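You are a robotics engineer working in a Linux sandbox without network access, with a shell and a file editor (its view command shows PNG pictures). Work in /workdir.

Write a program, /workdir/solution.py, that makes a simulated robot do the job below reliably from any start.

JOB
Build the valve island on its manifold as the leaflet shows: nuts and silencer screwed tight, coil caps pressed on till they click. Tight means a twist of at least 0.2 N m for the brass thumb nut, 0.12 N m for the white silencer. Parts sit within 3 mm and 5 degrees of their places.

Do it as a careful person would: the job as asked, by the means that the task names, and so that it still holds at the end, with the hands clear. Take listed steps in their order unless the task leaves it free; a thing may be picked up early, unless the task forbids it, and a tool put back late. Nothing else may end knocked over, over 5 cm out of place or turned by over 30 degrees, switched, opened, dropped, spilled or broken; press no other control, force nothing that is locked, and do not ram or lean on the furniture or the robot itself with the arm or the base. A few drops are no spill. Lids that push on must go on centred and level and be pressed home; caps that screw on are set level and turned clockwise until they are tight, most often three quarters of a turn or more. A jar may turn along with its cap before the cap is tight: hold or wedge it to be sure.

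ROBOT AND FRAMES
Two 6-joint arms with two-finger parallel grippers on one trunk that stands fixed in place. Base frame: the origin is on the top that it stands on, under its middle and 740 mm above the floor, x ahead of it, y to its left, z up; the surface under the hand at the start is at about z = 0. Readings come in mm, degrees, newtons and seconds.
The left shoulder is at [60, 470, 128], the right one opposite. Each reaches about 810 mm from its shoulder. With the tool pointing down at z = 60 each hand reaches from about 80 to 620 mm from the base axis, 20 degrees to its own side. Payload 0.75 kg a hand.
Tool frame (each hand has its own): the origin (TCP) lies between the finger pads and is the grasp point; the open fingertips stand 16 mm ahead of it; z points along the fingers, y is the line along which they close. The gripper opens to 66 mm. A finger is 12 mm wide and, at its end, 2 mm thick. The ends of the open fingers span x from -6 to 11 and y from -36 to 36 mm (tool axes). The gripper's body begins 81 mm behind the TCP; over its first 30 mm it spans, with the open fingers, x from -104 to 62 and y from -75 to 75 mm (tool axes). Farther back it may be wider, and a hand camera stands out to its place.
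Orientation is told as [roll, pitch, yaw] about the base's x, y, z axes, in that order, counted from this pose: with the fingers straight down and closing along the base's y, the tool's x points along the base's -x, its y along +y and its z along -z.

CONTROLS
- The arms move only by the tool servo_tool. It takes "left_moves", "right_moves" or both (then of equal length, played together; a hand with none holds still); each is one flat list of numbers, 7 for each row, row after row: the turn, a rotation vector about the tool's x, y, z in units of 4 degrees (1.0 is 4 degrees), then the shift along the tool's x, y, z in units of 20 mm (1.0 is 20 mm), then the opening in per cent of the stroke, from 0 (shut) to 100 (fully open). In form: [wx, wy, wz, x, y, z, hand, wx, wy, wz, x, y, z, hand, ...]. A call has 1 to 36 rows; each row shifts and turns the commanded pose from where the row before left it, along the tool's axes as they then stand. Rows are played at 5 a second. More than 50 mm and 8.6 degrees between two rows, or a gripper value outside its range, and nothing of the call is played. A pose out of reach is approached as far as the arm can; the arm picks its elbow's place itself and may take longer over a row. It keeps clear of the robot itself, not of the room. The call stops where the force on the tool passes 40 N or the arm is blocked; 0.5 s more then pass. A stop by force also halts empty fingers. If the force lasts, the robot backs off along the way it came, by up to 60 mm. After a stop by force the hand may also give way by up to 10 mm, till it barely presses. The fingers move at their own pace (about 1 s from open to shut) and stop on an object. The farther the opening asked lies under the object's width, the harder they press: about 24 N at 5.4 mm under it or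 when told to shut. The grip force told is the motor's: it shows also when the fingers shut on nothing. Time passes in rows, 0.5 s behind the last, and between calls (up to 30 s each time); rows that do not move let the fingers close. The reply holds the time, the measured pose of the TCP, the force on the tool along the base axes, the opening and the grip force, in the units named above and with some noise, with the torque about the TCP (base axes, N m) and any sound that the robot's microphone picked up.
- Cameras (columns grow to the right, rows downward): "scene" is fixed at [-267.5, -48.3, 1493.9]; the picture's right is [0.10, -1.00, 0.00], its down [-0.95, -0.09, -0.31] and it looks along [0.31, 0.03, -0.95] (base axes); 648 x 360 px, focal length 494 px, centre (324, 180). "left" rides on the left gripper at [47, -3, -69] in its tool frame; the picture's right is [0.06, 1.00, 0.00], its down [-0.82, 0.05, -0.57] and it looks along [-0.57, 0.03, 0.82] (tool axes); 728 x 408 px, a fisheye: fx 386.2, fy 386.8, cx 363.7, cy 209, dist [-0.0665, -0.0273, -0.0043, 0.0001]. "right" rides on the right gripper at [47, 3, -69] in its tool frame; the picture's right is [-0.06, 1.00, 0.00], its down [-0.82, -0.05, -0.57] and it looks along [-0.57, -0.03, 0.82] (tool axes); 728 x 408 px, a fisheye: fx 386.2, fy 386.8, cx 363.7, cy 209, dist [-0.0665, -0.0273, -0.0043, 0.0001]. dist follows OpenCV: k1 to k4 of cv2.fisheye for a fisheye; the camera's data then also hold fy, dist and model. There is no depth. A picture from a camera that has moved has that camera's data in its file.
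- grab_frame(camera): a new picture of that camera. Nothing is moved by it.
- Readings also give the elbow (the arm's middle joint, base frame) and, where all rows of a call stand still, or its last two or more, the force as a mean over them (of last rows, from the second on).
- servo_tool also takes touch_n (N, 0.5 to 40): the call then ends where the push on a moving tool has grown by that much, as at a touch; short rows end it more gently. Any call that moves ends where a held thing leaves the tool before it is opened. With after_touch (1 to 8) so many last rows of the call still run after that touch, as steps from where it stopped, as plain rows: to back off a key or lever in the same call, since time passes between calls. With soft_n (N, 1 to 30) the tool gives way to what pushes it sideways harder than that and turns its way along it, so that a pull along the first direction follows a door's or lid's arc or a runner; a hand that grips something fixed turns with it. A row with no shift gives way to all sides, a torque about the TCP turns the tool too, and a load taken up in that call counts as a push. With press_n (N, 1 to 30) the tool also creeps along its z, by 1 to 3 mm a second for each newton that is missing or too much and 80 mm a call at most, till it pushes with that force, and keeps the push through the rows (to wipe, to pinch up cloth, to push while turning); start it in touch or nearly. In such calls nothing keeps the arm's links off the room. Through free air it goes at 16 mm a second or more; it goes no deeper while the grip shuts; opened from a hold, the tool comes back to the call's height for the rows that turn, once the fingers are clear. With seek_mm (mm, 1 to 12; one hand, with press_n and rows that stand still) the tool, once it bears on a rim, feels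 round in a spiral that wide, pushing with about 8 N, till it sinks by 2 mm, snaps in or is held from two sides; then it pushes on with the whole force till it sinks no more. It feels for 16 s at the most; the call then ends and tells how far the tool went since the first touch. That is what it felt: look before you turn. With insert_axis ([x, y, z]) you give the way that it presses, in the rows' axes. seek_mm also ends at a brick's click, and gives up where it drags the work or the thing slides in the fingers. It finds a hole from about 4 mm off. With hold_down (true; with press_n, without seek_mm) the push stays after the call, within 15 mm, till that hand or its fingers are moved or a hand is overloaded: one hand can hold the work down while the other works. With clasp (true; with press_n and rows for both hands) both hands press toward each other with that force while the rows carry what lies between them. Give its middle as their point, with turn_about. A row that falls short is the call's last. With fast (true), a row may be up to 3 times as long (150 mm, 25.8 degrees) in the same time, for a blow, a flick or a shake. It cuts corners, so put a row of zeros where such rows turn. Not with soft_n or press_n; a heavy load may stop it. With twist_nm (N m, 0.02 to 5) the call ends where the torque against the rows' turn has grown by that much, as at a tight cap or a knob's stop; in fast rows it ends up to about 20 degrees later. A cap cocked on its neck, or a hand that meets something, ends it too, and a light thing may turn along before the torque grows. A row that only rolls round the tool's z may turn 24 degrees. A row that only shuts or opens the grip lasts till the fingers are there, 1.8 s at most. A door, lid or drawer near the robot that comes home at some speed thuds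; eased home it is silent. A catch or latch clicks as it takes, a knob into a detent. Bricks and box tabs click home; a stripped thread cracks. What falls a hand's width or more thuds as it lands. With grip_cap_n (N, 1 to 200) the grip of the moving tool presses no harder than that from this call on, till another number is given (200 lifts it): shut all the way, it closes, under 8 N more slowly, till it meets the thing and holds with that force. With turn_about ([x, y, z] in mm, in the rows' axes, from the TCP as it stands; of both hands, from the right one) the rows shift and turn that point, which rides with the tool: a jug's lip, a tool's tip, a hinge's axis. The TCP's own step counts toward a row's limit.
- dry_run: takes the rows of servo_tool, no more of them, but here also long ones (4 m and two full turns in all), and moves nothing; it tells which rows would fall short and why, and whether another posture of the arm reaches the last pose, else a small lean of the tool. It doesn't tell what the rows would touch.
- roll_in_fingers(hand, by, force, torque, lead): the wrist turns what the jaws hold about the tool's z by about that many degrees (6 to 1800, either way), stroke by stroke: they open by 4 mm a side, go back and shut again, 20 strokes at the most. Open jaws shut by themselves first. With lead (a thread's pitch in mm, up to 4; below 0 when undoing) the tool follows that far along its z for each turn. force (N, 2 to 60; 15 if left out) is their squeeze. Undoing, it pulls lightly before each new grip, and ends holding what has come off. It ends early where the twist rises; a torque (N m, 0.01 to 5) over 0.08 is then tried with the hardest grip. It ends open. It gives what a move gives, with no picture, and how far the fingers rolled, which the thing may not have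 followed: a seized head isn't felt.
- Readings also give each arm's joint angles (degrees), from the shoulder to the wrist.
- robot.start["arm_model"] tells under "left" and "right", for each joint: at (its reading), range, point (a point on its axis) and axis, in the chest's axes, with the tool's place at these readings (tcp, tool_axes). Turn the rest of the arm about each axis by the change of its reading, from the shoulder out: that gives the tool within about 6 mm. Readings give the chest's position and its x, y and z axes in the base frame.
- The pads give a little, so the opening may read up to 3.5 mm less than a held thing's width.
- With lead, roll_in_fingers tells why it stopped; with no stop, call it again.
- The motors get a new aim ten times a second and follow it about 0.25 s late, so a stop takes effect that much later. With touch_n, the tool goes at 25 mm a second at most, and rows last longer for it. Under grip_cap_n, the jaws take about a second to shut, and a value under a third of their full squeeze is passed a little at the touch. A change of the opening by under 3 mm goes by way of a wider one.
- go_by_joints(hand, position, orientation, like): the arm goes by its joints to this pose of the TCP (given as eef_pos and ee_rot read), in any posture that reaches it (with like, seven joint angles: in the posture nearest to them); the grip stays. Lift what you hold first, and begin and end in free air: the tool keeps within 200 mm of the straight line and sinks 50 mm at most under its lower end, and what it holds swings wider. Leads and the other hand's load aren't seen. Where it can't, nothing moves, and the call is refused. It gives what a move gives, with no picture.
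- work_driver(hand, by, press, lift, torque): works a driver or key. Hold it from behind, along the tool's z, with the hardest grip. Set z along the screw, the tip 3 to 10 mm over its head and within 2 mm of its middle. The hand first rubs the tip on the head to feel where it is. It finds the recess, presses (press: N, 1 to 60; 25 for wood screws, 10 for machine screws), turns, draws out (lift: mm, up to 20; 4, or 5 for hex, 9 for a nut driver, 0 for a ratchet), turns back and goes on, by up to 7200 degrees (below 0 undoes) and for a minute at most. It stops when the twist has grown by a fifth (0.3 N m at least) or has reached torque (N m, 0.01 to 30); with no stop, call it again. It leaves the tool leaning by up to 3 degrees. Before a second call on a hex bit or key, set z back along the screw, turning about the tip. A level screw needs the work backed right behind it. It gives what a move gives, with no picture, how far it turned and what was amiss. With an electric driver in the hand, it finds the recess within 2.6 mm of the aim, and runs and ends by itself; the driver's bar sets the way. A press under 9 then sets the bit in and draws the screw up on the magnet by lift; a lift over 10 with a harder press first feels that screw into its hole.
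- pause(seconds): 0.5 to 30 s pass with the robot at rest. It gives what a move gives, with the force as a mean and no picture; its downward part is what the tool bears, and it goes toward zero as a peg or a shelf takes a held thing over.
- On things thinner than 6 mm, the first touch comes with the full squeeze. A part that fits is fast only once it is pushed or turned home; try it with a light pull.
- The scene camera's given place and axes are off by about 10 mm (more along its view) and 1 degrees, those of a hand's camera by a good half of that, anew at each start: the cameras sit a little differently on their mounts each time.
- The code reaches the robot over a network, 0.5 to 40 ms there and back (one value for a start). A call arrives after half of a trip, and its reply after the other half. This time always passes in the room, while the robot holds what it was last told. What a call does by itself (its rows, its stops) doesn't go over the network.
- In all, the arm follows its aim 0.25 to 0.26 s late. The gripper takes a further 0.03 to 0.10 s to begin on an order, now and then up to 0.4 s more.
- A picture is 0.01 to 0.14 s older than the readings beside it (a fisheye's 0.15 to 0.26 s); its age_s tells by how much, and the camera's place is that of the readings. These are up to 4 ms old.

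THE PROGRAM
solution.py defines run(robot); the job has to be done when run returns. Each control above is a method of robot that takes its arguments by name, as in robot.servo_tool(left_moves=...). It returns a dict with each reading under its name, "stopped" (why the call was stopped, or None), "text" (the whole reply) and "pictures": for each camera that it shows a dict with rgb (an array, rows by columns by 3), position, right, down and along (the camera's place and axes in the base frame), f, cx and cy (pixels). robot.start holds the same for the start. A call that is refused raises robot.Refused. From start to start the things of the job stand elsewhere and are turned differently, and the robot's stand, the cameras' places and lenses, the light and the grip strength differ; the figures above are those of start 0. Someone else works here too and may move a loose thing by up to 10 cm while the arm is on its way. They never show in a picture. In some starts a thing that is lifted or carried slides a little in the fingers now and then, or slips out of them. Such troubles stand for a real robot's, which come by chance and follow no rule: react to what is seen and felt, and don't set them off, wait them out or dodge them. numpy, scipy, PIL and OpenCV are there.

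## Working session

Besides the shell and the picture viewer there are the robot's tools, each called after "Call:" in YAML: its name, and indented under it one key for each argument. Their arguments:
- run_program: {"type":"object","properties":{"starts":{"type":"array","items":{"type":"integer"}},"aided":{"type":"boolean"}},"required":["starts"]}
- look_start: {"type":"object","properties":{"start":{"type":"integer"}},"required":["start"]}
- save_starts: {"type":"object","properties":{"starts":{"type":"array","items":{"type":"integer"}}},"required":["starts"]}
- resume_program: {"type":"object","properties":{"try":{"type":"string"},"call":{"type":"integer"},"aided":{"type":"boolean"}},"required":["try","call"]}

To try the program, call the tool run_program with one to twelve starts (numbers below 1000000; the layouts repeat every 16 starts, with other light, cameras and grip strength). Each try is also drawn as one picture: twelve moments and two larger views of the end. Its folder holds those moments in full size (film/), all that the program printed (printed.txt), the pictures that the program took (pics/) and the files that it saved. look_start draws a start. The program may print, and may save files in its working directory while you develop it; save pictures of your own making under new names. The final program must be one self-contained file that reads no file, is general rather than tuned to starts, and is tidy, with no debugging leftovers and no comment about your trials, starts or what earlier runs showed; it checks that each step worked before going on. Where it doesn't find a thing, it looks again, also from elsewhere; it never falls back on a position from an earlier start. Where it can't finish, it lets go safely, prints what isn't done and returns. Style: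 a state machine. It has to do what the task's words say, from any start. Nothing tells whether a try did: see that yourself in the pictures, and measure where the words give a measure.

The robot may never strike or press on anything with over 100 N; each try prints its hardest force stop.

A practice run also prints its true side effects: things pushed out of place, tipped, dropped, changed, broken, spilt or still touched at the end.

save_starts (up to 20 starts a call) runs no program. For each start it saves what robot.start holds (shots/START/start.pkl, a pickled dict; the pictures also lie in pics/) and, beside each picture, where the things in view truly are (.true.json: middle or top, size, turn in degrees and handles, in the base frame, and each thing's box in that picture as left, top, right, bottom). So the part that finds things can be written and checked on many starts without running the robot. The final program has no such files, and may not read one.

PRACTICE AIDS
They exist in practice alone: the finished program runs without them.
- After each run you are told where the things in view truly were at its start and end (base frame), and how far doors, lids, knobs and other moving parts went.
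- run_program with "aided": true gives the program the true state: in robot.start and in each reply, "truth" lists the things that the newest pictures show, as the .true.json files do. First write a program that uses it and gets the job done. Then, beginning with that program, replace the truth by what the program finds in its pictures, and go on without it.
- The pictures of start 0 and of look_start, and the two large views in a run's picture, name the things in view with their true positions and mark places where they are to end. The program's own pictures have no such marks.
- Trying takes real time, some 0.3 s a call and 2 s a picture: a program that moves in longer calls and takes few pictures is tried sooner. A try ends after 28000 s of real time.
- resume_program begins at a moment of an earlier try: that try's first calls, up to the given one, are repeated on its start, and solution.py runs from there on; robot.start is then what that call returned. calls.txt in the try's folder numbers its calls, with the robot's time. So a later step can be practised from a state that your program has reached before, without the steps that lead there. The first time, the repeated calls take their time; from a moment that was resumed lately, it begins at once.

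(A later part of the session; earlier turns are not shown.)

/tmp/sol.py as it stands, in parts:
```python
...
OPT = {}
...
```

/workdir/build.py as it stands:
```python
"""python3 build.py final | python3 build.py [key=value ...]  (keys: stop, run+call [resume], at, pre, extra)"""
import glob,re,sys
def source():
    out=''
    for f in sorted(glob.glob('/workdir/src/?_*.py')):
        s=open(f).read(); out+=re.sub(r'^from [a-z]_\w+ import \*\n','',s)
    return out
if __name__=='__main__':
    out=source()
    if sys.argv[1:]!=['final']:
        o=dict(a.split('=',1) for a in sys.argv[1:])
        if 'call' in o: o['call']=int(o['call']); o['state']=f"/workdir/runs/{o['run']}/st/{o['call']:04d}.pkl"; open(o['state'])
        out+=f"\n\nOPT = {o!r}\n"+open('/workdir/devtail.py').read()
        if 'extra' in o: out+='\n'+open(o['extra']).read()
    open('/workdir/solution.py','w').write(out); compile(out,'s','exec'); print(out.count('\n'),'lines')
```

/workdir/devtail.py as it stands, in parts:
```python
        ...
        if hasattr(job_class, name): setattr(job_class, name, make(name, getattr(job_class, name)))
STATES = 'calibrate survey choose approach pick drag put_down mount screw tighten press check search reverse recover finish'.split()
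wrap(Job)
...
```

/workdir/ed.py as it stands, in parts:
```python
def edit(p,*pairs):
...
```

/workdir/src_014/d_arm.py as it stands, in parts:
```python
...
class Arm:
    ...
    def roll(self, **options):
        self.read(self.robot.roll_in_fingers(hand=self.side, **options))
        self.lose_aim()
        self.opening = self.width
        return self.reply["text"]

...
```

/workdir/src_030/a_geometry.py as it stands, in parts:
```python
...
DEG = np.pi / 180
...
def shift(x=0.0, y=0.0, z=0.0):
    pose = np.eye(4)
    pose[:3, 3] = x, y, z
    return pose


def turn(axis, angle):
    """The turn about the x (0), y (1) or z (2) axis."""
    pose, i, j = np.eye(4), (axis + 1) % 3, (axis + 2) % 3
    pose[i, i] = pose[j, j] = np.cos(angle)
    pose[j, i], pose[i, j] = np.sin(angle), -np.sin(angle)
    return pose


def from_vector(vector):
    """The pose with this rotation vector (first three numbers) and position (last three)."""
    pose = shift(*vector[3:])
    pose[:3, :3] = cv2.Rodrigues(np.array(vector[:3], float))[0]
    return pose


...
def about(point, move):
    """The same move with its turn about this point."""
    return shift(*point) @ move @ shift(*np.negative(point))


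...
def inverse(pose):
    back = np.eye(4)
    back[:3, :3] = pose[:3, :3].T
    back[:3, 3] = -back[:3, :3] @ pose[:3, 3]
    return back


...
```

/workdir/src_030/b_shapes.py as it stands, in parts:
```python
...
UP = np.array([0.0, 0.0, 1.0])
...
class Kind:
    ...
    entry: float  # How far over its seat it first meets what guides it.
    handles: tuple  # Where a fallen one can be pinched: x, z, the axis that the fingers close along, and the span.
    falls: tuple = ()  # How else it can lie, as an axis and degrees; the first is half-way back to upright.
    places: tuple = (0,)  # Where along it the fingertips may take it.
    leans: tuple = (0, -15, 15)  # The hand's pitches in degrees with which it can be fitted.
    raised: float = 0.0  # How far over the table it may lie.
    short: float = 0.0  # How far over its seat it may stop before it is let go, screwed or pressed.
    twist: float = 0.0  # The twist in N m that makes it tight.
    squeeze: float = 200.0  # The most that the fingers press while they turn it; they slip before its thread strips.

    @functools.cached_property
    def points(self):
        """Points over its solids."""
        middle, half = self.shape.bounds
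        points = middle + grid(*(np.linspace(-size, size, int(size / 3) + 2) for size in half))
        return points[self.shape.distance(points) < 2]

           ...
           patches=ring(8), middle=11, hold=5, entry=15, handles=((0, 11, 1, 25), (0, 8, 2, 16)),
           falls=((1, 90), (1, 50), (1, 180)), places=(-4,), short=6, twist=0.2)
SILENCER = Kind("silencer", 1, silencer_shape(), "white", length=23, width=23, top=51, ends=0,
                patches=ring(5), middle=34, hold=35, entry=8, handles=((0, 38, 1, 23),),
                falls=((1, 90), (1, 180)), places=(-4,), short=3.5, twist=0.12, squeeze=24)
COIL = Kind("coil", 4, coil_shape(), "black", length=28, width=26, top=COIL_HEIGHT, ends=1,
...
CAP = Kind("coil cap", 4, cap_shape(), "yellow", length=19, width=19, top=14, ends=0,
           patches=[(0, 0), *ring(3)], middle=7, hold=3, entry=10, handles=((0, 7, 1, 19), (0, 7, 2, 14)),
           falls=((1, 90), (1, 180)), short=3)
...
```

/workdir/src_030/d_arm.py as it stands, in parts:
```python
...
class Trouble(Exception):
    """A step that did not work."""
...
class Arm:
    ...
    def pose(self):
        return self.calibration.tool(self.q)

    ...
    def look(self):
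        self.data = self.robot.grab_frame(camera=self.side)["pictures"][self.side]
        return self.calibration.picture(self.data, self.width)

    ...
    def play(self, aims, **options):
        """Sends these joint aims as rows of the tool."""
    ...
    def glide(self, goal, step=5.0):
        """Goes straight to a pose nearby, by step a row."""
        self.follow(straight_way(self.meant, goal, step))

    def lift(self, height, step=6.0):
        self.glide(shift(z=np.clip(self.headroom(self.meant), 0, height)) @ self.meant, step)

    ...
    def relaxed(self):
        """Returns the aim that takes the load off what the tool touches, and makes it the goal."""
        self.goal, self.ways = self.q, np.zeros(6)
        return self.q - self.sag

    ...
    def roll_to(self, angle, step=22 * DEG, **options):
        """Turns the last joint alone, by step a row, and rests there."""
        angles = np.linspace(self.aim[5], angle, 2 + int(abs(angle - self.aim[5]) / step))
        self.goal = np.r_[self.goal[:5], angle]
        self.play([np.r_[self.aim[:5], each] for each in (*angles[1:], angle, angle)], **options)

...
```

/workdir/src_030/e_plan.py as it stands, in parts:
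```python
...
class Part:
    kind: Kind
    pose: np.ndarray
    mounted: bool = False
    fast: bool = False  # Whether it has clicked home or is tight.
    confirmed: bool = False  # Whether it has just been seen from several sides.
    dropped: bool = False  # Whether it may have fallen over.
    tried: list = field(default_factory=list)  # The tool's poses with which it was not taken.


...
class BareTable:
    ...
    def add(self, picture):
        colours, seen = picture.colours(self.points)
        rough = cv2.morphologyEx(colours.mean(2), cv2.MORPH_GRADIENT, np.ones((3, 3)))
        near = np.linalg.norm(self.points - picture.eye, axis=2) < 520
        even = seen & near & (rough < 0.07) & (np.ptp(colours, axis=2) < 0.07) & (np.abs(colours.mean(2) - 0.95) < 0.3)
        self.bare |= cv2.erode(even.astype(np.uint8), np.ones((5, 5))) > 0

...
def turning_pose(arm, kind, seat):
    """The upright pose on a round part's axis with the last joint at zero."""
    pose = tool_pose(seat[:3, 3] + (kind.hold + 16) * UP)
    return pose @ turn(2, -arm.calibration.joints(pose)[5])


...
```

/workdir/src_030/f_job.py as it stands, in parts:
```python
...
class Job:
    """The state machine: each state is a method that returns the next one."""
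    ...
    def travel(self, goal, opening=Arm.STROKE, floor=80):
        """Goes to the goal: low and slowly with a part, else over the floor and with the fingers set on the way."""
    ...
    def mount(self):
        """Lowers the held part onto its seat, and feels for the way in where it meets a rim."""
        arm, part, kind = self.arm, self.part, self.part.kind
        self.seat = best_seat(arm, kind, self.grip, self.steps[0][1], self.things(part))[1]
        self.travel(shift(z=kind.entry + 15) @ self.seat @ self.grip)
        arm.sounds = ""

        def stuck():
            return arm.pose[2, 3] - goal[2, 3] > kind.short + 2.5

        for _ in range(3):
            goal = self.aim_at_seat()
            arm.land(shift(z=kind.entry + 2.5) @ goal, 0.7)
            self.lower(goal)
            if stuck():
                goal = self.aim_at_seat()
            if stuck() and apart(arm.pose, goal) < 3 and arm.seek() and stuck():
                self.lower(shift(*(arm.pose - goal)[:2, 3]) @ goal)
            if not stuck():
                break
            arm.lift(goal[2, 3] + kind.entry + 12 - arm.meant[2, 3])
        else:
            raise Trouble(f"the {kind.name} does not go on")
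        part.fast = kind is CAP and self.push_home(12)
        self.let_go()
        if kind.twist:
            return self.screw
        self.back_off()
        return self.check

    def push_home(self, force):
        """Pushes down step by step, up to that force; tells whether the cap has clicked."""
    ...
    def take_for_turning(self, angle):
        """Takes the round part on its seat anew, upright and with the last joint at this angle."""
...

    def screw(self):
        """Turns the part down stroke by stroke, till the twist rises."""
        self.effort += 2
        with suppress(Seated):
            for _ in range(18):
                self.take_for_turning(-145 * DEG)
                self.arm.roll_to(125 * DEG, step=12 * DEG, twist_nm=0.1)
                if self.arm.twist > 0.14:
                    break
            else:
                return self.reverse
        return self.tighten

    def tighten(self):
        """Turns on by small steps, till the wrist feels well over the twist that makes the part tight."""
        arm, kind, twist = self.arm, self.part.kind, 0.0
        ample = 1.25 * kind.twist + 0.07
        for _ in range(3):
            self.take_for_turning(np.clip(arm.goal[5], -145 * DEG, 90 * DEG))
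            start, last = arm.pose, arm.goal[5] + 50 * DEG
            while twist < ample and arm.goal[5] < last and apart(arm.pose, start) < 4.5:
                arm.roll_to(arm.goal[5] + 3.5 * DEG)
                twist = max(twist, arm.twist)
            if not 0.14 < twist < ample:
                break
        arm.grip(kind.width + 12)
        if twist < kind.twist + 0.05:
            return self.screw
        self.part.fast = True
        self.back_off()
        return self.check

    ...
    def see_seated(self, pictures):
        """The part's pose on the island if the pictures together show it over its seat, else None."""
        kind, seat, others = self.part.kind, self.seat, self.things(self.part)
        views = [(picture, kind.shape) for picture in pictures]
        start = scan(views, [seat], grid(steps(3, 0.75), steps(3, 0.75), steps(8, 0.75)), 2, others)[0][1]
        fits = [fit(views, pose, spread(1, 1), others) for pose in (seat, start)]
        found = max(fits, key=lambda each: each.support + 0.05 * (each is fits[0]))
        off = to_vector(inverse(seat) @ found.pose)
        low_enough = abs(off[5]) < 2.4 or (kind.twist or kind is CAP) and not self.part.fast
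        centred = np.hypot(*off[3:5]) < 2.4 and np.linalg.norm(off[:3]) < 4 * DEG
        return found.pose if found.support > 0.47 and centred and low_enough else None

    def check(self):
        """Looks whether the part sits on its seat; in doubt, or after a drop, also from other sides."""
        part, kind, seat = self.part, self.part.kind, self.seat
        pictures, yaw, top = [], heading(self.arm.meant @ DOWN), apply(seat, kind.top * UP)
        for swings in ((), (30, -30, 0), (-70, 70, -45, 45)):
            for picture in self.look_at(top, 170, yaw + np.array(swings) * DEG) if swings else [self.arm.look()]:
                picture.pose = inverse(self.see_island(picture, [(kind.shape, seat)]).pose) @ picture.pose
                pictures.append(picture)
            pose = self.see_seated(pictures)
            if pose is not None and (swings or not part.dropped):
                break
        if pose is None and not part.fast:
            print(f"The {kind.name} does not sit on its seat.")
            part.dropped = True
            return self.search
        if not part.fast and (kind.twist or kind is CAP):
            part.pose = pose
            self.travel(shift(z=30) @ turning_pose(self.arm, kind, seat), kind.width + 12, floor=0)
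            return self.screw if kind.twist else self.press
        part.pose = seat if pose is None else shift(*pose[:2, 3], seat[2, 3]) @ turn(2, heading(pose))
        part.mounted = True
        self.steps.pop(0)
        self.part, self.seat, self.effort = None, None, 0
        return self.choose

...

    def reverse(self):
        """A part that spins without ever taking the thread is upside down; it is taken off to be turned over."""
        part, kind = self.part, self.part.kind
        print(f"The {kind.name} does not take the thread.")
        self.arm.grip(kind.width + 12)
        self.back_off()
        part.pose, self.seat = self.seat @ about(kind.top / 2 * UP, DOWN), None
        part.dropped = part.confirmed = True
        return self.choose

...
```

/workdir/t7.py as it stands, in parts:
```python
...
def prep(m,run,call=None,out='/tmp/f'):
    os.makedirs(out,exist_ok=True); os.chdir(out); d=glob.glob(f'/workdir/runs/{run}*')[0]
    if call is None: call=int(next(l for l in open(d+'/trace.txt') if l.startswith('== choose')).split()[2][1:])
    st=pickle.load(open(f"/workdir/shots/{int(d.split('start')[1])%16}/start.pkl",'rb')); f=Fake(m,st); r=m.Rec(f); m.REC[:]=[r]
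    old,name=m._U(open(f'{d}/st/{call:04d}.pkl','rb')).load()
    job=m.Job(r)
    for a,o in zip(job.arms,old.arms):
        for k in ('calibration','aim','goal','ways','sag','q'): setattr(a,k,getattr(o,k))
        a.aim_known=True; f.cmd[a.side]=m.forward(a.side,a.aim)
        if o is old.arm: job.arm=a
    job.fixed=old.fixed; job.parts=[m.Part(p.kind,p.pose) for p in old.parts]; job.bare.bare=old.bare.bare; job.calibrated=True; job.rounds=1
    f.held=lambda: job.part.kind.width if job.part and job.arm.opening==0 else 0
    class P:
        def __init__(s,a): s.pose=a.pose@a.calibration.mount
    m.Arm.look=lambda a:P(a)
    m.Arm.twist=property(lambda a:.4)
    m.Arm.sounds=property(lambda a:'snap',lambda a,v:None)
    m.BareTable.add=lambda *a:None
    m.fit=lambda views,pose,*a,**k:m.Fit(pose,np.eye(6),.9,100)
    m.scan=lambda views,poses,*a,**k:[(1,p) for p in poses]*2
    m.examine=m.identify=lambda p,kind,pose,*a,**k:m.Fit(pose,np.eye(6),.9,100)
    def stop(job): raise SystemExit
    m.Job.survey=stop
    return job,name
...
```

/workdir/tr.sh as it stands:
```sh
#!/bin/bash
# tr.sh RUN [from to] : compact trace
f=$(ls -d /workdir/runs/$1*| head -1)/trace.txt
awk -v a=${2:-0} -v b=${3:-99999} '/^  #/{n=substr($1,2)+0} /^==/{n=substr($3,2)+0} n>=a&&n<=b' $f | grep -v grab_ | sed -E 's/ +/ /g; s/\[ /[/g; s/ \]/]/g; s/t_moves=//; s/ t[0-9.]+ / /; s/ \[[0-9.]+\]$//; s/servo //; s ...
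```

```bash
cd /workdir; cat ed.py
python3 - <<'E'
from ed import edit
edit('b_shapes.py',
("""    squeeze: float = 200.0""","""    turns: float = 0.0  # How many turns its thread takes.
    squeeze: float = 200.0"""),
("places=(-4,), short=6, twist=0.2)","places=(-4,), short=6, twist=0.2, turns=6)"),
("short=3.5, twist=0.12, squeeze=24)","short=3.5, twist=0.12, turns=3, squeeze=24)"))
edit('e_plan.py',
("""    confirmed: bool = False""","""    turns: float = 0.0  # How far it has been turned since it was set on its thread.
    confirmed: bool = False"""))
edit('f_job.py',
("""        arm.sounds = ""

        def stuck""","""        arm.sounds, part.turns = "", 0.0

        def stuck"""),
('''    def screw(self):
''','''    def roll(self, angle, **options):
        """Rolls the last joint with the gripped part, and keeps count of its turns."""
        before = self.arm.q[5]
        try:
            self.arm.roll_to(angle, step=12 * DEG, **options)
        finally:
            self.part.turns += (self.arm.q[5] - before) / (2 * np.pi)

    def screw(self):
'''),
("self.arm.roll_to(125 * DEG, step=12 * DEG, twist_nm=0.1)","self.roll(125 * DEG, twist_nm=0.1)"),
("""                arm.roll_to(arm.goal[5] + 3.5 * DEG)
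""","""                self.roll(arm.goal[5] + 3.5 * DEG)
"""),
("""            return self.screw
        self.part.fast = True
""","""            return self.screw
        if self.part.turns < 0.7 * kind.turns:
            return self.unscrew
        self.part.fast = True
"""),
('''    def reverse(self):
''','''    def unscrew(self):
        """A part that binds before it is down sits askew on its thread; it is turned free and set on anew."""
        arm, part, kind = self.arm, self.part, self.part.kind
        print(f"The {kind.name} binds before it is down.")
        part.fast, self.effort = False, self.effort + 4
        for _ in range(12):
            self.take_for_turning(125 * DEG)
            self.roll(-145 * DEG)
            if part.turns < -0.2:
                low = arm.pose
                arm.lift(kind.entry + 5)
                if arm.pose[2, 3] > low[2, 3] + kind.entry - 3 and arm.width > kind.width - 4:
                    self.grip = inverse(shift(z=kind.short) @ self.seat) @ low
                    return self.mount
                arm.play([arm.relaxed()])
        raise Trouble(f"the {kind.name} does not come off")

    def reverse(self):
'''))
E
sed -i 's/search reverse recover/search unscrew reverse recover/' devtail.py
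for f in runs/02[3-9]_start*/trace.txt; do awk -v f=$f '/^== /{if(st=="check"&&n>1&&(prev=="tighten"||prev=="press"||what~/cap/))print f,prev,what,pos,n,last; prev=st; st=$2; what=$8" "$9; pos=$3; n=0} /grab_/{n++} /fit (brass|silencer|coil cap)/{last=$0}' $f; done | sed 's/runs\///; s/\/trace.txt//; s/  */ /g' | cut -c1-200 | head -60; grep -c '^== tighten' runs/02[3-9]_start*/trace.txt | awk -F: '{s+=$2} END{print s}'
```

```text
def edit(p,*pairs):
    p='/workdir/src/'+p if not p.startswith('/') else p
    s=open(p).read()
    for a,b in pairs:
        if isinstance(a,tuple):
            assert s.count(a[0])==1,(a,s.count(a[0])); i=s.index(a[0]); j=s.index(a[1],i); s=s[:i]+b+s[j:]
        else:
            assert s.count(a)==1,(a,s.count(a)); s=s.replace(a,b)
    open(p,'w').write(s)
024_start24 recover coil cap[17. @967 3 fit coil cap s0.28 n157 at [14.07 27.36 90.89 0.02] tilt 0.0 d [ 0.01 -0.01 0. -0.24 0.6 0.53]
024_start26 recover coil cap[17. @797 3 fit coil cap s0.26 n132 at [19.57 68.51 84.25 0.02] tilt 0.1 d [ 0.1 -0.12 -0. -0.35 -0.18 -0.29]
024_start26 recover coil cap[ @894 3 fit coil cap s0.30 n163 at [ 13.82 -70.43 81.49 0.05] tilt 0.1 d [ 0.1 -0.07 0. -0.38 0.13 0.05]
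024_start39 recover coil cap[17. @1059 3 fit coil cap s0.14 n153 at [ 20.49 21.38 94.8 -30.02] tilt 0.1 d [-0.06 0.05 -0. 0.21 0.14 0.09]
024_start39 recover coil cap[ @1097 3 fit coil cap s0.15 n164 at [ 14.67 -27.63 81.13 -0.03] tilt 0.2 d [-0.02 0.1 -0. 0.38 -0.08 0.03]
024_start39 recover coil cap[ @1132 3 fit coil cap s0.08 n155 at [ 20.26 -69.52 96.07 -0.02] tilt 0.0 d [ 0. -0.01 -0. 0.04 -0.05 -0. ]
025_start28 recover coil cap[17. @409 3 fit coil cap s0.34 n123 at [19.32 70.1 83.34 0.09] tilt 0.1 d [ 0.05 -0.06 -0. -0.44 -0.24 -0.41]
026_start17 recover coil cap[ @1127 3 fit coil cap s0.28 n89 at [ 20.49 -25.78 81.43 0.07] tilt 0.1 d [-0.08 0.02 -0. -0.14 0.1 -0.05]
027_start131 tighten brass nut[-22. @419 2 fit brass nut s0.82 n287 at [-22.11 119.93 66.3 0. ] tilt 0.5 d [-0.48 -0.13 0. -0.11 -0.07 0.05]
028_start142 tighten brass nut[-22. @658 2 fit brass nut s0.86 n277 at [-22.08 119.73 66.17 -0. ] tilt 0.5 d [ 0.27 -0.43 -0. -0.08 0.48 0.67]
029_start144 tighten brass nut[-22. @667 2 fit brass nut s0.69 n269 at [-21.49 120.15 65.71 0. ] tilt 0.2 d [-0.21 -0.11 0. -0.24 0.15 0.96]
029_start146 tighten brass nut[-22. @465 2 fit brass nut s0.79 n273 at [-21.91 120.34 65.69 -60. ] tilt 0.7 d [-0.41 -0.55 -0. -0.25 0.24 0.19]
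89
```

```bash
cd /workdir; python3 - <<'E'
from ed import edit
edit('f_job.py',
("low_enough = abs(off[5]) < 2.4 or (kind.twist or kind is CAP) and not self.part.fast","low_enough = abs(off[5]) < 2.4 or kind.twist or kind is CAP"),
(("""            pose = self.see_seated(pictures)
""","        part.pose = seat if pose is None"),
"""            pose = self.see_seated(pictures)
            rise = pose[2, 3] - seat[2, 3] if part.fast and pose is not None else 0
            if pose is not None and abs(rise) < 2.4 and (swings or not part.dropped):
                break
        jammed = rise > 3.5
        if pose is None and not part.fast or jammed and kind is CAP:
            print(f"The {kind.name} does not sit on its seat.")
            part.dropped, part.fast = True, False
            return self.search
        if jammed or not part.fast and (kind.twist or kind is CAP):
            part.pose = pose
            self.travel(shift(z=30) @ turning_pose(self.arm, kind, seat), kind.width + 12, floor=0)
            return self.unscrew if jammed else self.screw if kind.twist else self.press
"""),
(("""            if part.turns < -0.2:
""","        raise Trouble(f\"the {kind.name} does not come off"),
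"""            low = arm.pose
            arm.lift(22)
            if arm.pose[2, 3] > low[2, 3] + 14 and arm.width > kind.width - 4:
                self.grip = inverse(shift(z=kind.short) @ self.seat) @ low
                return self.mount
            arm.play([arm.relaxed()])
"""))
E
cat > x_cock.py <<'E'
_K = int(_os.getcwd().split('start')[-1]); _V = eval(OPT['cock'])[_K]; _done = set()
_aim = Job.aim_at_seat; _letgo = Job.let_go
def _first(job): return job.seat is not None and job.part.kind.twist and len(job.steps) not in _done
def _aim2(job):
    goal = _aim(job)
    if _first(job):
        mode, size = _V[:2]; foot = job.seat[:3, 3] + (job.part.kind.entry - 1) * UP
        if mode == 'tilt': goal = about(foot, from_vector([*size * DEG * goal[:3, 0] * (1, 1, 0), 0, 0, 0])) @ goal
        if mode == 'off': goal = shift(*size * goal[:3, 0] * (1, 1, 0)) @ goal
    return goal
def _letgo2(job):
    if _first(job):
        _done.add(len(job.steps)); arm = job.arm
        if _V[2]:
            arm.glide(shift(z=-8) @ arm.meant, 2); axis = (arm.pose @ inverse(job.grip))
            for _ in range(6):
                arm.glide(axis @ turn(2, -10 * DEG) @ inverse(axis) @ arm.meant, 2)
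                if arm.twist > .15: break
        arm.look()
    _letgo(job)
Job.aim_at_seat, Job.let_go = _aim2, _letgo2
E
python3 build.py extra=x_cock.py only="{k:[8,9,10,11] for k in (170,161,162,163,165,168)}" cock="{170:('off',2.3,0),161:('off',-2.3,0),162:('tilt',5,1),163:('tilt',9,0),165:('tilt',9,1),168:('tilt',-13,1)}"
```

```text
2263 lines
```

Call:
run_program:
  starts: [170,161,162,163,165,168]
  aided: true

```text
start 170: the program ran to its end; ended at 1303 s after 689 calls; force stops 0; side effects: none; picture: runs/032_start170/film.png
truly, at the start (base frame, mm): green seal plate middle [330.0, 339.0, 16.0], turned -90.0 degrees; blue valve middle [90.0, 267.0, 32.0], turned 148.0 degrees; black coil middle [341.0, -164.0, 15.0], turned -92.0 degrees; green seal plate middle [330.0, 283.0, 16.0], turned -90.0 degrees; silver valve middle [171.0, 350.0, 32.0], turned -178.0 degrees; black coil middle [280.0, -441.0, 15.0], turned -12.0 degrees; green seal plate middle [331.0, 230.0, 16.0], turned -87.0 degrees; silver valve middle [351.0, 84.0, 32.0], turned 161.0 degrees; black coil middle [2.0, -301.0, 15.0], turned 88.0 degrees; green seal plate middle [330.0, 171.0, 16.0], turned -90.0 degrees; blue valve middle [232.0, 386.0, 32.0], turned -31.0 degrees; black coil middle [211.0, -399.0, 15.0], turned 35.0 degrees; clamp bar middle [141.0, -53.0, 12.0], turned -88.0 degrees; yellow coil cap middle [77.0, -129.0, 7.0], turned 138.0 degrees; yellow coil cap middle [297.0, -346.0, 7.0], turned 171.0 degrees; yellow coil cap middle [196.0, -184.0, 7.0], turned -78.0 degrees
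truly, at the end (base frame, mm): green seal plate middle [330.0, 339.0, 16.0], turned -90.0 degrees; blue valve middle [90.0, 267.0, 32.0], turned 148.0 degrees; black coil middle [341.0, -164.0, 15.0], turned -92.0 degrees; green seal plate middle [330.0, 283.0, 16.0], turned -90.0 degrees; silver valve middle [171.0, 350.0, 32.0], turned -178.0 degrees; black coil middle [280.0, -441.0, 15.0], turned -12.0 degrees; green seal plate middle [331.0, 230.0, 16.0], turned -87.0 degrees; silver valve middle [350.0, 84.0, 32.0], turned 161.0 degrees; black coil middle [2.0, -301.0, 15.0], turned 88.0 degrees; green seal plate middle [330.0, 171.0, 16.0], turned -90.0 degrees; blue valve middle [232.0, 386.0, 32.0], turned -31.0 degrees; black coil middle [211.0, -399.0, 15.0], turned 35.0 degrees; clamp bar middle [249.0, -56.0, 63.0], turned -90.0 degrees; yellow coil cap middle [77.0, -129.0, 7.0], turned 138.0 degrees; yellow coil cap middle [297.0, -346.0, 7.0], turned 171.0 degrees; yellow coil cap middle [196.0, -185.0, 7.0], turned -77.0 degrees
Trouble: the fingers missed the brass nut
The brass nut does not sit on its seat.
Trouble: the fingers missed the brass nut
The brass nut does not sit on its seat.
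Trouble: the fingers missed the silencer
The silencer does not sit on its seat.
The valve island is built.
real 1582 cpu 120 calls 689

start 161: the program ran to its end; ended at 798 s after 403 calls; force stops 0; side effects: none; picture: runs/032_start161/film.png
truly, at the start (base frame, mm): green seal plate middle [430.0, 339.0, 16.0], turned -90.0 degrees; blue valve middle [264.0, 356.0, 32.0], turned 154.0 degrees; black coil middle [277.0, -204.0, 15.0], turned 93.0 degrees; green seal plate middle [430.0, 283.0, 16.0], turned -90.0 degrees; silver valve middle [266.0, 248.0, 32.0], turned -13.0 degrees; black coil middle [302.0, -155.0, 15.0], turned 81.0 degrees; green seal plate middle [430.0, 227.0, 16.0], turned -90.0 degrees; silver valve middle [451.0, -25.0, 32.0], turned -92.0 degrees; black coil middle [204.0, -296.0, 15.0], turned 175.0 degrees; green seal plate middle [429.0, 169.0, 16.0], turned -96.0 degrees; blue valve middle [551.0, 291.0, 32.0], turned 122.0 degrees; black coil middle [260.0, -390.0, 15.0], turned -68.0 degrees; clamp bar middle [213.0, -17.0, 4.0], turned -91.0 degrees; yellow coil cap middle [121.0, 7.0, 7.0], turned 137.0 degrees; yellow coil cap middle [164.0, -101.0, 7.0], turned -174.0 degrees; yellow coil cap middle [387.0, -354.0, 7.0], turned 4.0 degrees
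truly, at the end (base frame, mm): green seal plate middle [430.0, 339.0, 16.0], turned -90.0 degrees; blue valve middle [264.0, 356.0, 32.0], turned 154.0 degrees; black coil middle [277.0, -204.0, 15.0], turned 93.0 degrees; green seal plate middle [430.0, 283.0, 16.0], turned -90.0 degrees; silver valve middle [266.0, 248.0, 32.0], turned -13.0 degrees; black coil middle [302.0, -155.0, 15.0], turned 81.0 degrees; green seal plate middle [430.0, 227.0, 16.0], turned -90.0 degrees; silver valve middle [451.0, -25.0, 32.0], turned -92.0 degrees; black coil middle [204.0, -296.0, 15.0], turned 175.0 degrees; green seal plate middle [429.0, 169.0, 16.0], turned -96.0 degrees; blue valve middle [551.0, 291.0, 32.0], turned 122.0 degrees; black coil middle [260.0, -390.0, 15.0], turned -68.0 degrees; clamp bar middle [349.0, -55.0, 63.0], turned -90.0 degrees; yellow coil cap middle [121.0, 7.0, 7.0], turned 137.0 degrees; yellow coil cap middle [164.0, -101.0, 7.0], turned -174.0 degrees; yellow coil cap middle [387.0, -354.0, 7.0], turned 4.0 degrees
The valve island is built.
real 958 cpu 35 calls 403

start 162: the program ran to its end; ended at 1036 s after 518 calls; force stops 0; side effects: none; picture: runs/032_start162/film.png
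truly, at the start (base frame, mm): green seal plate middle [428.0, 386.0, 16.0], turned -89.0 degrees; blue valve middle [453.0, 495.0, 32.0], turned -131.0 degrees; black coil middle [303.0, -382.0, 15.0], turned -57.0 degrees; green seal plate middle [431.0, 329.0, 16.0], turned -90.0 degrees; silver valve middle [191.0, 391.0, 32.0], turned -59.0 degrees; black coil middle [413.0, -287.0, 15.0], turned 29.0 degrees; green seal plate middle [430.0, 271.0, 16.0], turned -86.0 degrees; silver valve middle [163.0, 182.0, 32.0], turned 83.0 degrees; black coil middle [110.0, -77.0, 15.0], turned -3.0 degrees; green seal plate middle [430.0, 221.0, 16.0], turned -90.0 degrees; blue valve middle [244.0, 291.0, 32.0], turned -47.0 degrees; black coil middle [557.0, -397.0, 15.0], turned 2.0 degrees; clamp bar middle [232.0, 14.0, 12.0], turned -88.0 degrees; yellow coil cap middle [231.0, -301.0, 7.0], turned -57.0 degrees; yellow coil cap middle [283.0, -141.0, 7.0], turned -69.0 degrees; yellow coil cap middle [388.0, -346.0, 7.0], turned 55.0 degrees
truly, at the end (base frame, mm): green seal plate middle [428.0, 386.0, 16.0], turned -89.0 degrees; blue valve middle [453.0, 495.0, 32.0], turned -131.0 degrees; black coil middle [303.0, -382.0, 15.0], turned -57.0 degrees; green seal plate middle [431.0, 329.0, 16.0], turned -90.0 degrees; silver valve middle [191.0, 391.0, 32.0], turned -59.0 degrees; black coil middle [413.0, -287.0, 15.0], turned 29.0 degrees; green seal plate middle [430.0, 271.0, 16.0], turned -86.0 degrees; silver valve middle [163.0, 182.0, 32.0], turned 83.0 degrees; black coil middle [110.0, -77.0, 15.0], turned -3.0 degrees; green seal plate middle [430.0, 221.0, 16.0], turned -90.0 degrees; blue valve middle [244.0, 291.0, 32.0], turned -47.0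 degrees; black coil middle [557.0, -397.0, 15.0], turned 2.0 degrees; clamp bar middle [349.0, -6.0, 63.0], turned -90.0 degrees; yellow coil cap middle [231.0, -301.0, 7.0], turned -57.0 degrees; yellow coil cap middle [283.0, -141.0, 7.0], turned -69.0 degrees; yellow coil cap middle [388.0, -346.0, 7.0], turned 55.0 degrees
Trouble: the fingers missed the brass nut
Trouble: the fingers missed the brass nut
The valve island is built.
real 1273 cpu 83 calls 518

start 163: the program ran to its end; ended at 817 s after 433 calls; force stops 0; side effects: none; picture: runs/032_start163/film.png
truly, at the start (base frame, mm): green seal plate middle [430.0, 439.0, 16.0], turned -90.0 degrees; blue valve middle [320.0, 363.0, 32.0], turned 84.0 degrees; black coil middle [338.0, -123.0, 15.0], turned 175.0 degrees; green seal plate middle [429.0, 387.0, 16.0], turned -90.0 degrees; silver valve middle [188.0, 358.0, 32.0], turned -47.0 degrees; black coil middle [103.0, -271.0, 15.0], turned 96.0 degrees; green seal plate middle [430.0, 327.0, 16.0], turned -90.0 degrees; silver valve middle [166.0, 124.0, 32.0], turned 140.0 degrees; black coil middle [436.0, -125.0, 15.0], turned 144.0 degrees; green seal plate middle [429.0, 271.0, 16.0], turned -96.0 degrees; blue valve middle [551.0, 464.0, 32.0], turned 49.0 degrees; black coil middle [244.0, -373.0, 15.0], turned 31.0 degrees; clamp bar middle [267.0, 25.0, 10.0], turned -102.0 degrees; yellow coil cap middle [317.0, -267.0, 7.0], turned 121.0 degrees; yellow coil cap middle [166.0, -31.0, 7.0], turned -147.0 degrees; yellow coil cap middle [415.0, -472.0, 7.0], turned -104.0 degrees
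truly, at the end (base frame, mm): green seal plate middle [430.0, 439.0, 16.0], turned -90.0 degrees; blue valve middle [320.0, 363.0, 32.0], turned 84.0 degrees; black coil middle [338.0, -123.0, 15.0], turned 175.0 degrees; green seal plate middle [429.0, 387.0, 16.0], turned -90.0 degrees; silver valve middle [188.0, 358.0, 32.0], turned -47.0 degrees; black coil middle [103.0, -271.0, 15.0], turned 96.0 degrees; green seal plate middle [430.0, 327.0, 16.0], turned -90.0 degrees; silver valve middle [166.0, 124.0, 32.0], turned 140.0 degrees; black coil middle [436.0, -125.0, 15.0], turned 144.0 degrees; green seal plate middle [429.0, 271.0, 16.0], turned -96.0 degrees; blue valve middle [551.0, 464.0, 32.0], turned 49.0 degrees; black coil middle [244.0, -373.0, 15.0], turned 31.0 degrees; clamp bar middle [347.0, 46.0, 63.0], turned -90.0 degrees; yellow coil cap middle [317.0, -267.0, 7.0], turned 121.0 degrees; yellow coil cap middle [166.0, -31.0, 7.0], turned -147.0 degrees; yellow coil cap middle [415.0, -472.0, 7.0], turned -104.0 degrees
The valve island is built.
real 1003 cpu 33 calls 433

start 165: the program ran to its end; ended at 765 s after 395 calls; force stops 0; side effects: none; picture: runs/032_start165/film.png
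truly, at the start (base frame, mm): green seal plate middle [430.0, 439.0, 16.0], turned -90.0 degrees; blue valve middle [221.0, 238.0, 32.0], turned 115.0 degrees; black coil middle [170.0, 144.0, 15.0], turned 161.0 degrees; green seal plate middle [430.0, 383.0, 16.0], turned -90.0 degrees; silver valve middle [309.0, 473.0, 32.0], turned 152.0 degrees; black coil middle [313.0, -147.0, 15.0], turned 79.0 degrees; green seal plate middle [430.0, 327.0, 16.0], turned -90.0 degrees; silver valve middle [156.0, 18.0, 32.0], turned 117.0 degrees; black coil middle [437.0, -94.0, 15.0], turned -108.0 degrees; green seal plate middle [430.0, 271.0, 16.0], turned -90.0 degrees; blue valve middle [191.0, 319.0, 32.0], turned -70.0 degrees; black coil middle [413.0, -161.0, 15.0], turned -113.0 degrees; clamp bar middle [254.0, 43.0, 12.0], turned -95.0 degrees; yellow coil cap middle [483.0, 140.0, 7.0], turned 132.0 degrees; yellow coil cap middle [620.0, -147.0, 7.0], turned 130.0 degrees; yellow coil cap middle [299.0, -411.0, 7.0], turned -158.0 degrees
truly, at the end (base frame, mm): green seal plate middle [430.0, 439.0, 16.0], turned -90.0 degrees; blue valve middle [221.0, 238.0, 32.0], turned 115.0 degrees; black coil middle [170.0, 144.0, 15.0], turned 161.0 degrees; green seal plate middle [430.0, 383.0, 16.0], turned -90.0 degrees; silver valve middle [309.0, 473.0, 32.0], turned 152.0 degrees; black coil middle [313.0, -147.0, 15.0], turned 79.0 degrees; green seal plate middle [430.0, 327.0, 16.0], turned -90.0 degrees; silver valve middle [156.0, 18.0, 32.0], turned 117.0 degrees; black coil middle [437.0, -94.0, 15.0], turned -108.0 degrees; green seal plate middle [430.0, 271.0, 16.0], turned -90.0 degrees; blue valve middle [191.0, 319.0, 32.0], turned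 -70.0 degrees; black coil middle [413.0, -161.0, 15.0], turned -113.0 degrees; clamp bar middle [348.0, 45.0, 63.0], turned -90.0 degrees; yellow coil cap middle [483.0, 140.0, 7.0], turned 132.0 degrees; yellow coil cap middle [620.0, -147.0, 7.0], turned 130.0 degrees; yellow coil cap middle [299.0, -411.0, 7.0], turned -158.0 degrees
The valve island is built.
real 899 cpu 26 calls 395

start 168: the program ran to its end; ended at 1095 s after 567 calls; force stops 0; side effects: none; picture: runs/032_start168/film.png
truly, at the start (base frame, mm): green seal plate middle [430.0, 339.0, 16.0], turned -90.0 degrees; blue valve middle [174.0, 102.0, 32.0], turned -72.0 degrees; black coil middle [536.0, -526.0, 15.0], turned -20.0 degrees; green seal plate middle [430.0, 283.0, 16.0], turned -90.0 degrees; silver valve middle [340.0, 240.0, 32.0], turned 146.0 degrees; black coil middle [500.0, -390.0, 15.0], turned 58.0 degrees; green seal plate middle [429.0, 216.0, 16.0], turned -89.0 degrees; silver valve middle [342.0, 328.0, 32.0], turned -167.0 degrees; black coil middle [308.0, -199.0, 15.0], turned -151.0 degrees; green seal plate middle [430.0, 171.0, 16.0], turned -90.0 degrees; blue valve middle [242.0, 413.0, 32.0], turned -91.0 degrees; black coil middle [179.0, -123.0, 15.0], turned -74.0 degrees; clamp bar middle [257.0, -38.0, 12.0], turned -89.0 degrees; yellow coil cap middle [436.0, -88.0, 7.0], turned -48.0 degrees; yellow coil cap middle [466.0, -199.0, 7.0], turned 177.0 degrees; yellow coil cap middle [452.0, -250.0, 7.0], turned 117.0 degrees
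truly, at the end (base frame, mm): green seal plate middle [430.0, 339.0, 16.0], turned -90.0 degrees; blue valve middle [174.0, 102.0, 32.0], turned -72.0 degrees; black coil middle [536.0, -526.0, 15.0], turned -20.0 degrees; green seal plate middle [430.0, 283.0, 16.0], turned -90.0 degrees; silver valve middle [340.0, 240.0, 32.0], turned 146.0 degrees; black coil middle [500.0, -390.0, 15.0], turned 58.0 degrees; green seal plate middle [429.0, 216.0, 16.0], turned -89.0 degrees; silver valve middle [342.0, 328.0, 32.0], turned -167.0 degrees; black coil middle [308.0, -199.0, 15.0], turned -151.0 degrees; green seal plate middle [430.0, 171.0, 16.0], turned -90.0 degrees; blue valve middle [242.0, 413.0, 32.0], turned -91.0 degrees; black coil middle [179.0, -123.0, 15.0], turned -74.0 degrees; clamp bar middle [348.0, -55.0, 63.0], turned -90.0 degrees; yellow coil cap middle [436.0, -88.0, 7.0], turned -48.0 degrees; yellow coil cap middle [466.0, -199.0, 7.0], turned 177.0 degrees; yellow coil cap middle [454.0, -253.0, 7.0], turned 118.0 degrees
Trouble: the fingers missed the silencer
Trouble: 
Trouble: 
Trouble: 
Trouble: 
Trouble: 
Trouble: 
Trouble: 
Trouble: 
Trouble: 
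Trouble: 
Trouble: 
Trouble: 
Trouble: 
Trouble: 
Trouble: 
Trouble: no silencer can be taken
Not done: silencer
real 1357 cpu 124 calls 567
```

```bash
cd /workdir; for k in 170 161 162 163 165 168; do echo "-- $k"; grep -E '^(==|!!)' runs/032_start$k/trace.txt | awk '/^==/{printf "%s%s ", $2, $3} /^!!/{printf "[%s] ", substr($0,5,60)}' | cut -c1-1500; echo; done
```

```text
-- 170
calibrate@0 survey@65 choose@103 approach@104 pick@115 put_down@123 choose@129 approach@130 pick@139 mount@148 check@159 choose@160 approach@161 pick@166 mount@173 screw@183 [screw Trouble('the fingers missed the brass nut')] recover@193 check@195 search@202 search@216 choose@228 approach@229 pick@232 put_down@239 search@245 choose@257 approach@258 pick@261 put_down@270 search@276 choose@288 approach@289 pick@292 mount@299 screw@308 tighten@348 check@368 choose@372 approach@381 pick@386 mount@393 screw@404 [screw Trouble('the fingers missed the brass nut')] recover@409 check@411 search@418 search@430 choose@442 approach@443 pick@446 mount@453 screw@461 tighten@505 check@556 choose@560 approach@561 pick@564 mount@571 screw@589 [screw Trouble('the fingers missed the silencer')] recover@594 check@596 search@603 search@615 choose@627 approach@628 choose@631 approach@632 pick@635 mount@642 screw@651 tighten@674 check@683 choose@687 finish@687 

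-- 161
calibrate@0 survey@62 choose@138 approach@139 pick@150 mount@157 check@167 choose@168 approach@169 pick@172 put_down@179 choose@185 approach@186 pick@191 mount@198 screw@209 tighten@257 check@265 choose@266 approach@267 pick@272 mount@281 screw@292 tighten@337 check@346 choose@347 approach@348 pick@351 mount@358 screw@369 tighten@390 check@400 choose@401 finish@401 

-- 162
calibrate@0 survey@62 choose@100 approach@101 pick@112 mount@119 check@129 choose@130 approach@131 pick@136 put_down@143 choose@149 approach@150 pick@155 mount@164 screw@177 [screw Trouble('the fingers missed the brass nut')] recover@183 search@185 search@197 choose@209 approach@210 pick@213 put_down@220 search@226 choose@238 approach@239 pick@242 put_down@249 search@255 choose@267 approach@268 pick@271 [pick Trouble('the fingers missed the brass nut')] recover@277 search@279 search@291 choose@303 approach@304 pick@307 mount@314 screw@324 tighten@367 check@374 choose@378 approach@379 pick@384 mount@391 screw@407 tighten@449 check@459 choose@460 approach@461 pick@464 mount@471 screw@486 tighten@506 check@515 choose@516 finish@516 

-- 163
calibrate@0 survey@62 choose@138 approach@139 pick@148 mount@156 check@169 choose@170 approach@171 pick@174 mount@182 screw@193 tighten@237 check@289 choose@290 approach@291 pick@296 mount@303 screw@313 tighten@367 check@377 choose@378 approach@379 pick@382 mount@389 screw@397 tighten@419 check@430 choose@431 finish@431 

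-- 165
calibrate@0 survey@62 choose@100 approach@101 pick@112 mount@119 check@129 choose@130 approach@131 pick@136 put_down@144 choose@150 approach@151 pick@156 mount@163 screw@185 tighten@228 check@248 choose@249 approach@250 pick@255 mount@262 screw@279 tighten@321 check@330 choose@331 approach@332 pick@335 mount@342 screw@359 tighten@383 check@392 choose@393 finish@393 

-- 168
calibrate@0 survey@62 choose@100 approach@101 pick@110 mount@117 check@127 choose@128 approach@129 pick@134 mount@141 screw@158 tighten@200 check@209 choose@210 approach@211 pick@216 mount@226 screw@244 tighten@285 check@294 choose@295 approach@296 pick@299 mount@306 screw@323 [screw Trouble('the fingers missed the silencer')] recover@329 search@331 search@343 choose@355 [choose StopIteration()] recover@355 search@357 choose@369 [choose StopIteration()] recover@369 search@371 choose@383 [choose StopIteration()] recover@383 search@385 choose@397 [choose StopIteration()] recover@397 search@399 choose@411 [choose StopIteration()] recover@411 search@413 choose@425 [choose StopIteration()] recover@425 search@427 choose@439 [choose StopIteration()] recover@439 search@441 choose@453 [choose StopIteration()] recover@453 search@455 choose@467 [choose StopIteration()] recover@467 search@469 choose@481 [choose StopIteration()] recover@481 search@483 choose@495 [choose StopIteration()] recover@495 search@497 choose@509 [choose StopIteration()] recover@509 search@511 choose@523 [choose StopIteration()] recover@523 search@525 choose@537 [choose StopIteration()] recover@537 search@539 choose@551 [choose StopIteration()] recover@551 search@553 choose@565 [choose Trouble('no silencer can be taken')] finish@565 
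```

```bash
cd /workdir; W=230 ./tr.sh 032_start170 173 193 | grep -v 'fit '; echo; W=230 ./tr.sh 032_start170 393 409| grep -v 'fit '; echo; W=230 ./tr.sh 032_start170 571 594| grep -v 'fit '
```

```text
 #173 r 6 [95.1 -66.8 43.7] e[0.7 -1. -1.6] w24.9 g26.9 F[-0.5, 0.3, -4.9] T-0.03
== mount @173 brass nut[-22. 120.] part [93.78 -61.47 -2.05 -0.]
 #174 r 16 [-28.3 118.4 123.2] e[-1.6 -1.6 3.7] w24.9 g27.1 F[-1.2, -7.8, -2.6] T0.03
 #176 r 8 [-27. 120.5 114.6] e[1.5 0.5 8.1] w24.9 g26.6 F[1.1, 3.4, 2.4] T-0.00
 #177 r 9 [-28.8 120.4 115.9] e[-0.3 0.4 9.5] w24.9 g26.9 F[0.3, 2.6, 1.3] T0.02
 landed [-28.45 119.98 106.19] [-0.75 -0.13 0.32 -2.16 0.41 -9.47] sag [-0.01 0.05 0.86 0.07 -0.24 -0.06]
 #178 r 3 [-30.6 120.7 98.8] e[-2.1 0.7 -0.6] w24.8 g27.6 F[-1.3, -5.5, 8.5] T-0.04
 #179 r 4 [-30.9 120.9 91.8] e[-2.5 0.9 0.3] w24.4 g26.8 F[-1.6, -0.7, 14.6] T-0.03
 #180 r 3 [-30.5 120.8 88.8] e[-2. 0.8 2.2] w23.9 g26.9 F[-2.6, -4.9, 14.0] T-0.03
 #182 r 1 [-30.5 120.7 89.] e[-0. -0.1 0.1] w23.9 g27.8 F[-3.4, -11.7, 1.7] T-0.02
 #183 r 3 [-30.7 120.5 86.] e[-0.2 -0.3 -2.8] w33.3 g0.1 F[-1.9, -8.1, -0.8] T0.03
== screw @183 brass nut[-22. 120.] part [-26.21 120.63 67.11 -90.19]
 #184 r 3 [-30.5 120.5 86.] e[-0. -0.3 -2.8] w37.2 g0.0 F[-1.2, -5.1, -0.5] T-0.00
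 #185 r 7 [-22.5 118.6 84.3] e[0.7 -0.5 -9.7] w37.2 g0.0 F[-3.8, -10.3, -1.8] T-0.00
 #186 r 13 [-24.2 119.2 82.9] e[-1. 0.1 -11.1] w37.2 g0.0 F[-3.3, -9.4, -1.7] T0.02
 #187 r 8 [-22.9 118.9 82.8] e[0.3 -0.2 -7.] w37.3 g0.6 F[3.8, 12.5, 2.8] T-0.03
 landed [-23.22 119.13 90.] [-0.61 -0.46 0.05 0.09 0.38 7.15] sag [-0.01 0.57 0.68 -0.06 -0.15 -0.01]
 #188 r 3 p_cap_n=200.0 [-26.1 120.5 83.2] e[-2.9 1.4 -6.6] w22.3 g26.6 F[1.7, 6.5, -0.2] T-0.01
 #189 r 25 wist_nm=0.1 [-24.1 118.9 88.2] e[-0.9 -0.2 -1.7] w20.9 g27.3 F[1.3, 5.3, 1.6] T0.02
 #190 r 3 [-24.1 118.8 85.1] e[-0.9 -0.4 -4.8] w36.9 g0.1 F[3.8, 9.2, 1.0] T0.01
 #191 r 15 [-23.6 118.5 87.3] e[-0.4 -0.7 -2.6] w36.9 g0.0 F[-2.5, -8.3, -2.4] T-0.03
 #192 r 9 [-23.5 117.9 83.2] e[-0.2 -1.3 -6.6] w36.9 g0.1 F[4.4, 13.9, 1.8] T0.00
 landed [-23.22 119.13 90.] [-0.2 -0.47 0.05 -0.92 0.89 6.76] sag [-0.01 0.57 0.68 -0.06 -0.15 -0.02]
 #193 r 3 p_cap_n=200.0 [-24.6 118.1 84.3] e[-1.4 -1.1 -5.5] w5.4 g27.1 F[0.0, -3.5, -1.9] T0.01
!! screw Trouble('the fingers missed the brass nut')
== recover @193 brass nut[-22. 120.] part [-26.21 120.63 67.11 -90.19]

 #393 r 6 [-164.7 -256.3 45.9] e[1.4 1.2 2.2] w24.6 g26.8 F[0.1, 0.6, -4.1] T-0.03
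== mount @393 brass nut[-22. -120.] part [-169.49 -259.62 -1.5 -0.]
 #394 r 15 [-18.5 -121.1 113.9] e[-0.5 -1. -3.1] w24.6 g27.6 F[-0.6, -0.7, 0.9] T0.04
 #396 r 8 [-20.2 -119.1 103.9] e[0.1 1. -0.6] w24.6 g26.6 F[0.5, 1.1, 1.7] T0.01
 #397 r 9 [-20.1 -118.9 105.] e[0.2 1.2 0.5] w24.6 g27.5 F[0.3, 0.1, 1.8] T-0.03
 #398 r 9 [-20.4 -118.9 104.7] e[-0.1 1.2 0.2] w24.6 g26.3 F[0.5, 0.9, 2.9] T0.02
 #399 r 9 [-20.5 -118.8 103.9] e[-0.2 1.3 -0.6] w24.6 g27.1 F[0.0, 0.3, 1.7] T0.01
 landed [-20.29 -120.06 104.5] [0.22 -0.03 0.13 0.07 1.26 0.62] sag [0.01 0.91 0.51 -0.01 -0.08 -0.11]
 #400 r 3 [-20.4 -118.3 100.9] e[-0.1 1.8 3.4] w24.6 g27.1 F[1.5, 0.2, 13.4] T-0.02
 #401 r 4 [-21.6 -117.8 93.9] e[-1.4 2.3 4.4] w24.6 g27.0 F[-2.5, -2.3, 11.0] T-0.04
 #403 r 1 [-21.8 -117.9 94.] e[-0.2 -0.1 0.1] w24.5 g27.0 F[-1.8, -1.7, 0.8] T0.01
 #404 r 3 [-21.5 -117.5 94.] e[0.1 0.3 0.1] w33.9 g0.2 F[1.1, 2.1, -0.3] T-0.05
== screw @404 brass nut[-22. -120.] part [-25.34 -117.84 73.88 -30.11]
 #405 r 3 [-21.4 -117.5 94.1] e[0.2 0.3 0.2] w36.8 g0.0 F[-0.3, -0.2, -2.3] T0.01
 #406 r 8 [-22.9 -119. 96.5] e[0.4 1.5 2.5] w36.8 g0.0 F[4.1, 6.0, -0.6] T-0.06
 #407 r 11 [-23.5 -119.4 96.7] e[-0.1 1.2 2.7] w36.8 g0.0 F[3.1, 4.6, -0.7] T-0.01
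 #408 r 8 [-23.6 -120. 89.2] e[-0.2 0.6 -0.8] w36.8 g0.0 F[0.4, 0.5, 2.5] T-0.02
 landed [-23.38 -120.58 90.] [-0.21 0.01 -0.05 0. -0.6 0.78] sag [0.01 1.03 0.45 -0.13 -0.08 0.03]
 #409 r 3 p_cap_n=200.0 [-23.4 -120.4 89.1] e[-0. 0.1 -0.9] w5.3 g27.6 F[0.1, 0.2, 5.3] T0.01
!! screw Trouble('the fingers missed the brass nut')
== recover @409 brass nut[-22. -120.] part [-25.34 -117.84 73.88 -30.11]

 #571 r 6 [35.3 -186.6 77.8] e[-0.3 0.3 1.8] w21.7 g27.2 F[0.2, -0.2, -4.1] T0.01
== mount @571 silencer[27. -120.] part [35.65 -188.05 -0.77 0.]
 #572 r 7 [25.9 -121.6 98.8] e[-0.9 -1.6 -0.1] w21.7 g26.8 F[-2.6, -3.4, -1.5] T0.03
 #574 r 8 [25.8 -119.4 86.6] e[0.5 0.8 1.1] w21.7 g26.8 F[1.1, 0.6, 3.1] T0.02
 #575 r 9 [24.9 -119.3 85.5] e[-0.5 0.9 0.] w21.7 g26.8 F[0.1, 0.0, 2.1] T-0.03
 #576 r 9 [24.7 -119.5 84.5] e[-0.7 0.7 -1.] w21.5 g27.0 F[1.7, 0.6, 2.0] T0.01
 #577 r 9 [24.7 -119.5 84.8] e[-0.7 0.7 -0.7] w21.5 g26.7 F[1.8, 0.7, 1.7] T-0.02
 landed [25.38 -120.23 85.47] [-0.11 -0. 0.12 0.7 0.7 0.71] sag [-0.2 0.93 0.39 0.12 0.06 -0.32]
 #578 r 3 [27. -119.2 82.1] e[1.6 1.1 3.6] w21.5 g26.9 F[-0.4, -0.4, 12.0] T-0.04
 #580 r 4 [24.6 -119.7 96.7] e[-0.8 0.6 1.3] w21.5 g27.1 F[0.3, 0.1, -4.1] T0.05
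 #582 r 8 [22.6 -119. 86.] e[-0.9 1.1 0.1] w21.5 g27.4 F[-0.5, 0.9, 1.7] T-0.02
 #583 r 9 [22.9 -120.9 85.8] e[-0.6 -0.8 -0.1] w21.5 g26.7 F[0.5, 0.3, 3.1] T-0.02
 #584 r 9 [23. -120.5 85.8] e[-0.5 -0.4 -0.1] w21.5 g26.7 F[1.7, 0.9, 2.2] T-0.03
 landed [23.58 -120.16 85.92] [-0.02 0.38 0.12 0.58 -0.31 0.08] sag [0.02 0.99 0.29 -0.08 0.16 0.07]
 #585 r 3 [24.9 -119.6 82.3] e[1.3 0.5 3.4] w21.5 g27.2 F[1.3, 0.3, 11.9] T-0.01
 #586 r 3 [29.1 -119.6 80.7] e[5.5 0.6 7.3] w21.2 g27.2 F[1.9, -0.6, 14.2] T-0.01
 #588 r 1 [30.4 -119.9 80.8] e[1.3 -0.3 0.] w21.2 g26.9 F[1.6, 1.1, 1.9] T0.04
 #589 r 3 [29.1 -118.9 80.8] e[0.1 0.6 0.] w30.2 g0.0 F[1.8, 1.6, -0.9] T0.05
== screw @589 silencer[27. -120.] part [30.91 -118.82 29.35 -0.4]
 #590 r 3 [28.9 -118.8 80.8] e[-0.2 0.8 0.1] w35.3 g0.0 F[0.6, 0.1, -1.1] T0.04
 #591 r 4 [25.1 -120.6 80.7] e[-0.5 -0.1 -0.3] w35.3 g0.1 F[-3.4, -3.7, -1.3] T0.01
 #592 r 12 [26.7 -119.7 80.3] e[1.1 0.8 -0.7] w35.3 g0.1 F[0.0, 0.2, 1.2] T-0.04
 #593 r 8 [25.7 -120.2 76.8] e[0.1 0.2 -0.2] w35.3 g0.1 F[0.5, 0.7, 3.2] T-0.00
 landed [25.56 -120.42 77.] [0.29 0.11 0.12 0.18 -0.2 0.21] sag [0.02 0.94 0.39 0.04 -0.04 0.04]
 #594 r 3 p_cap_n=24 [26. -120.7 75.2] e[0.4 -0.3 -1.8] w0.0 g16.4 F[0.0, 0.2, 1.0] T-0.01
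!! screw Trouble('the fingers missed the silencer')
== recover @594 silencer[27. -120.] part [30.91 -118.82 29.35 -0.4]
```

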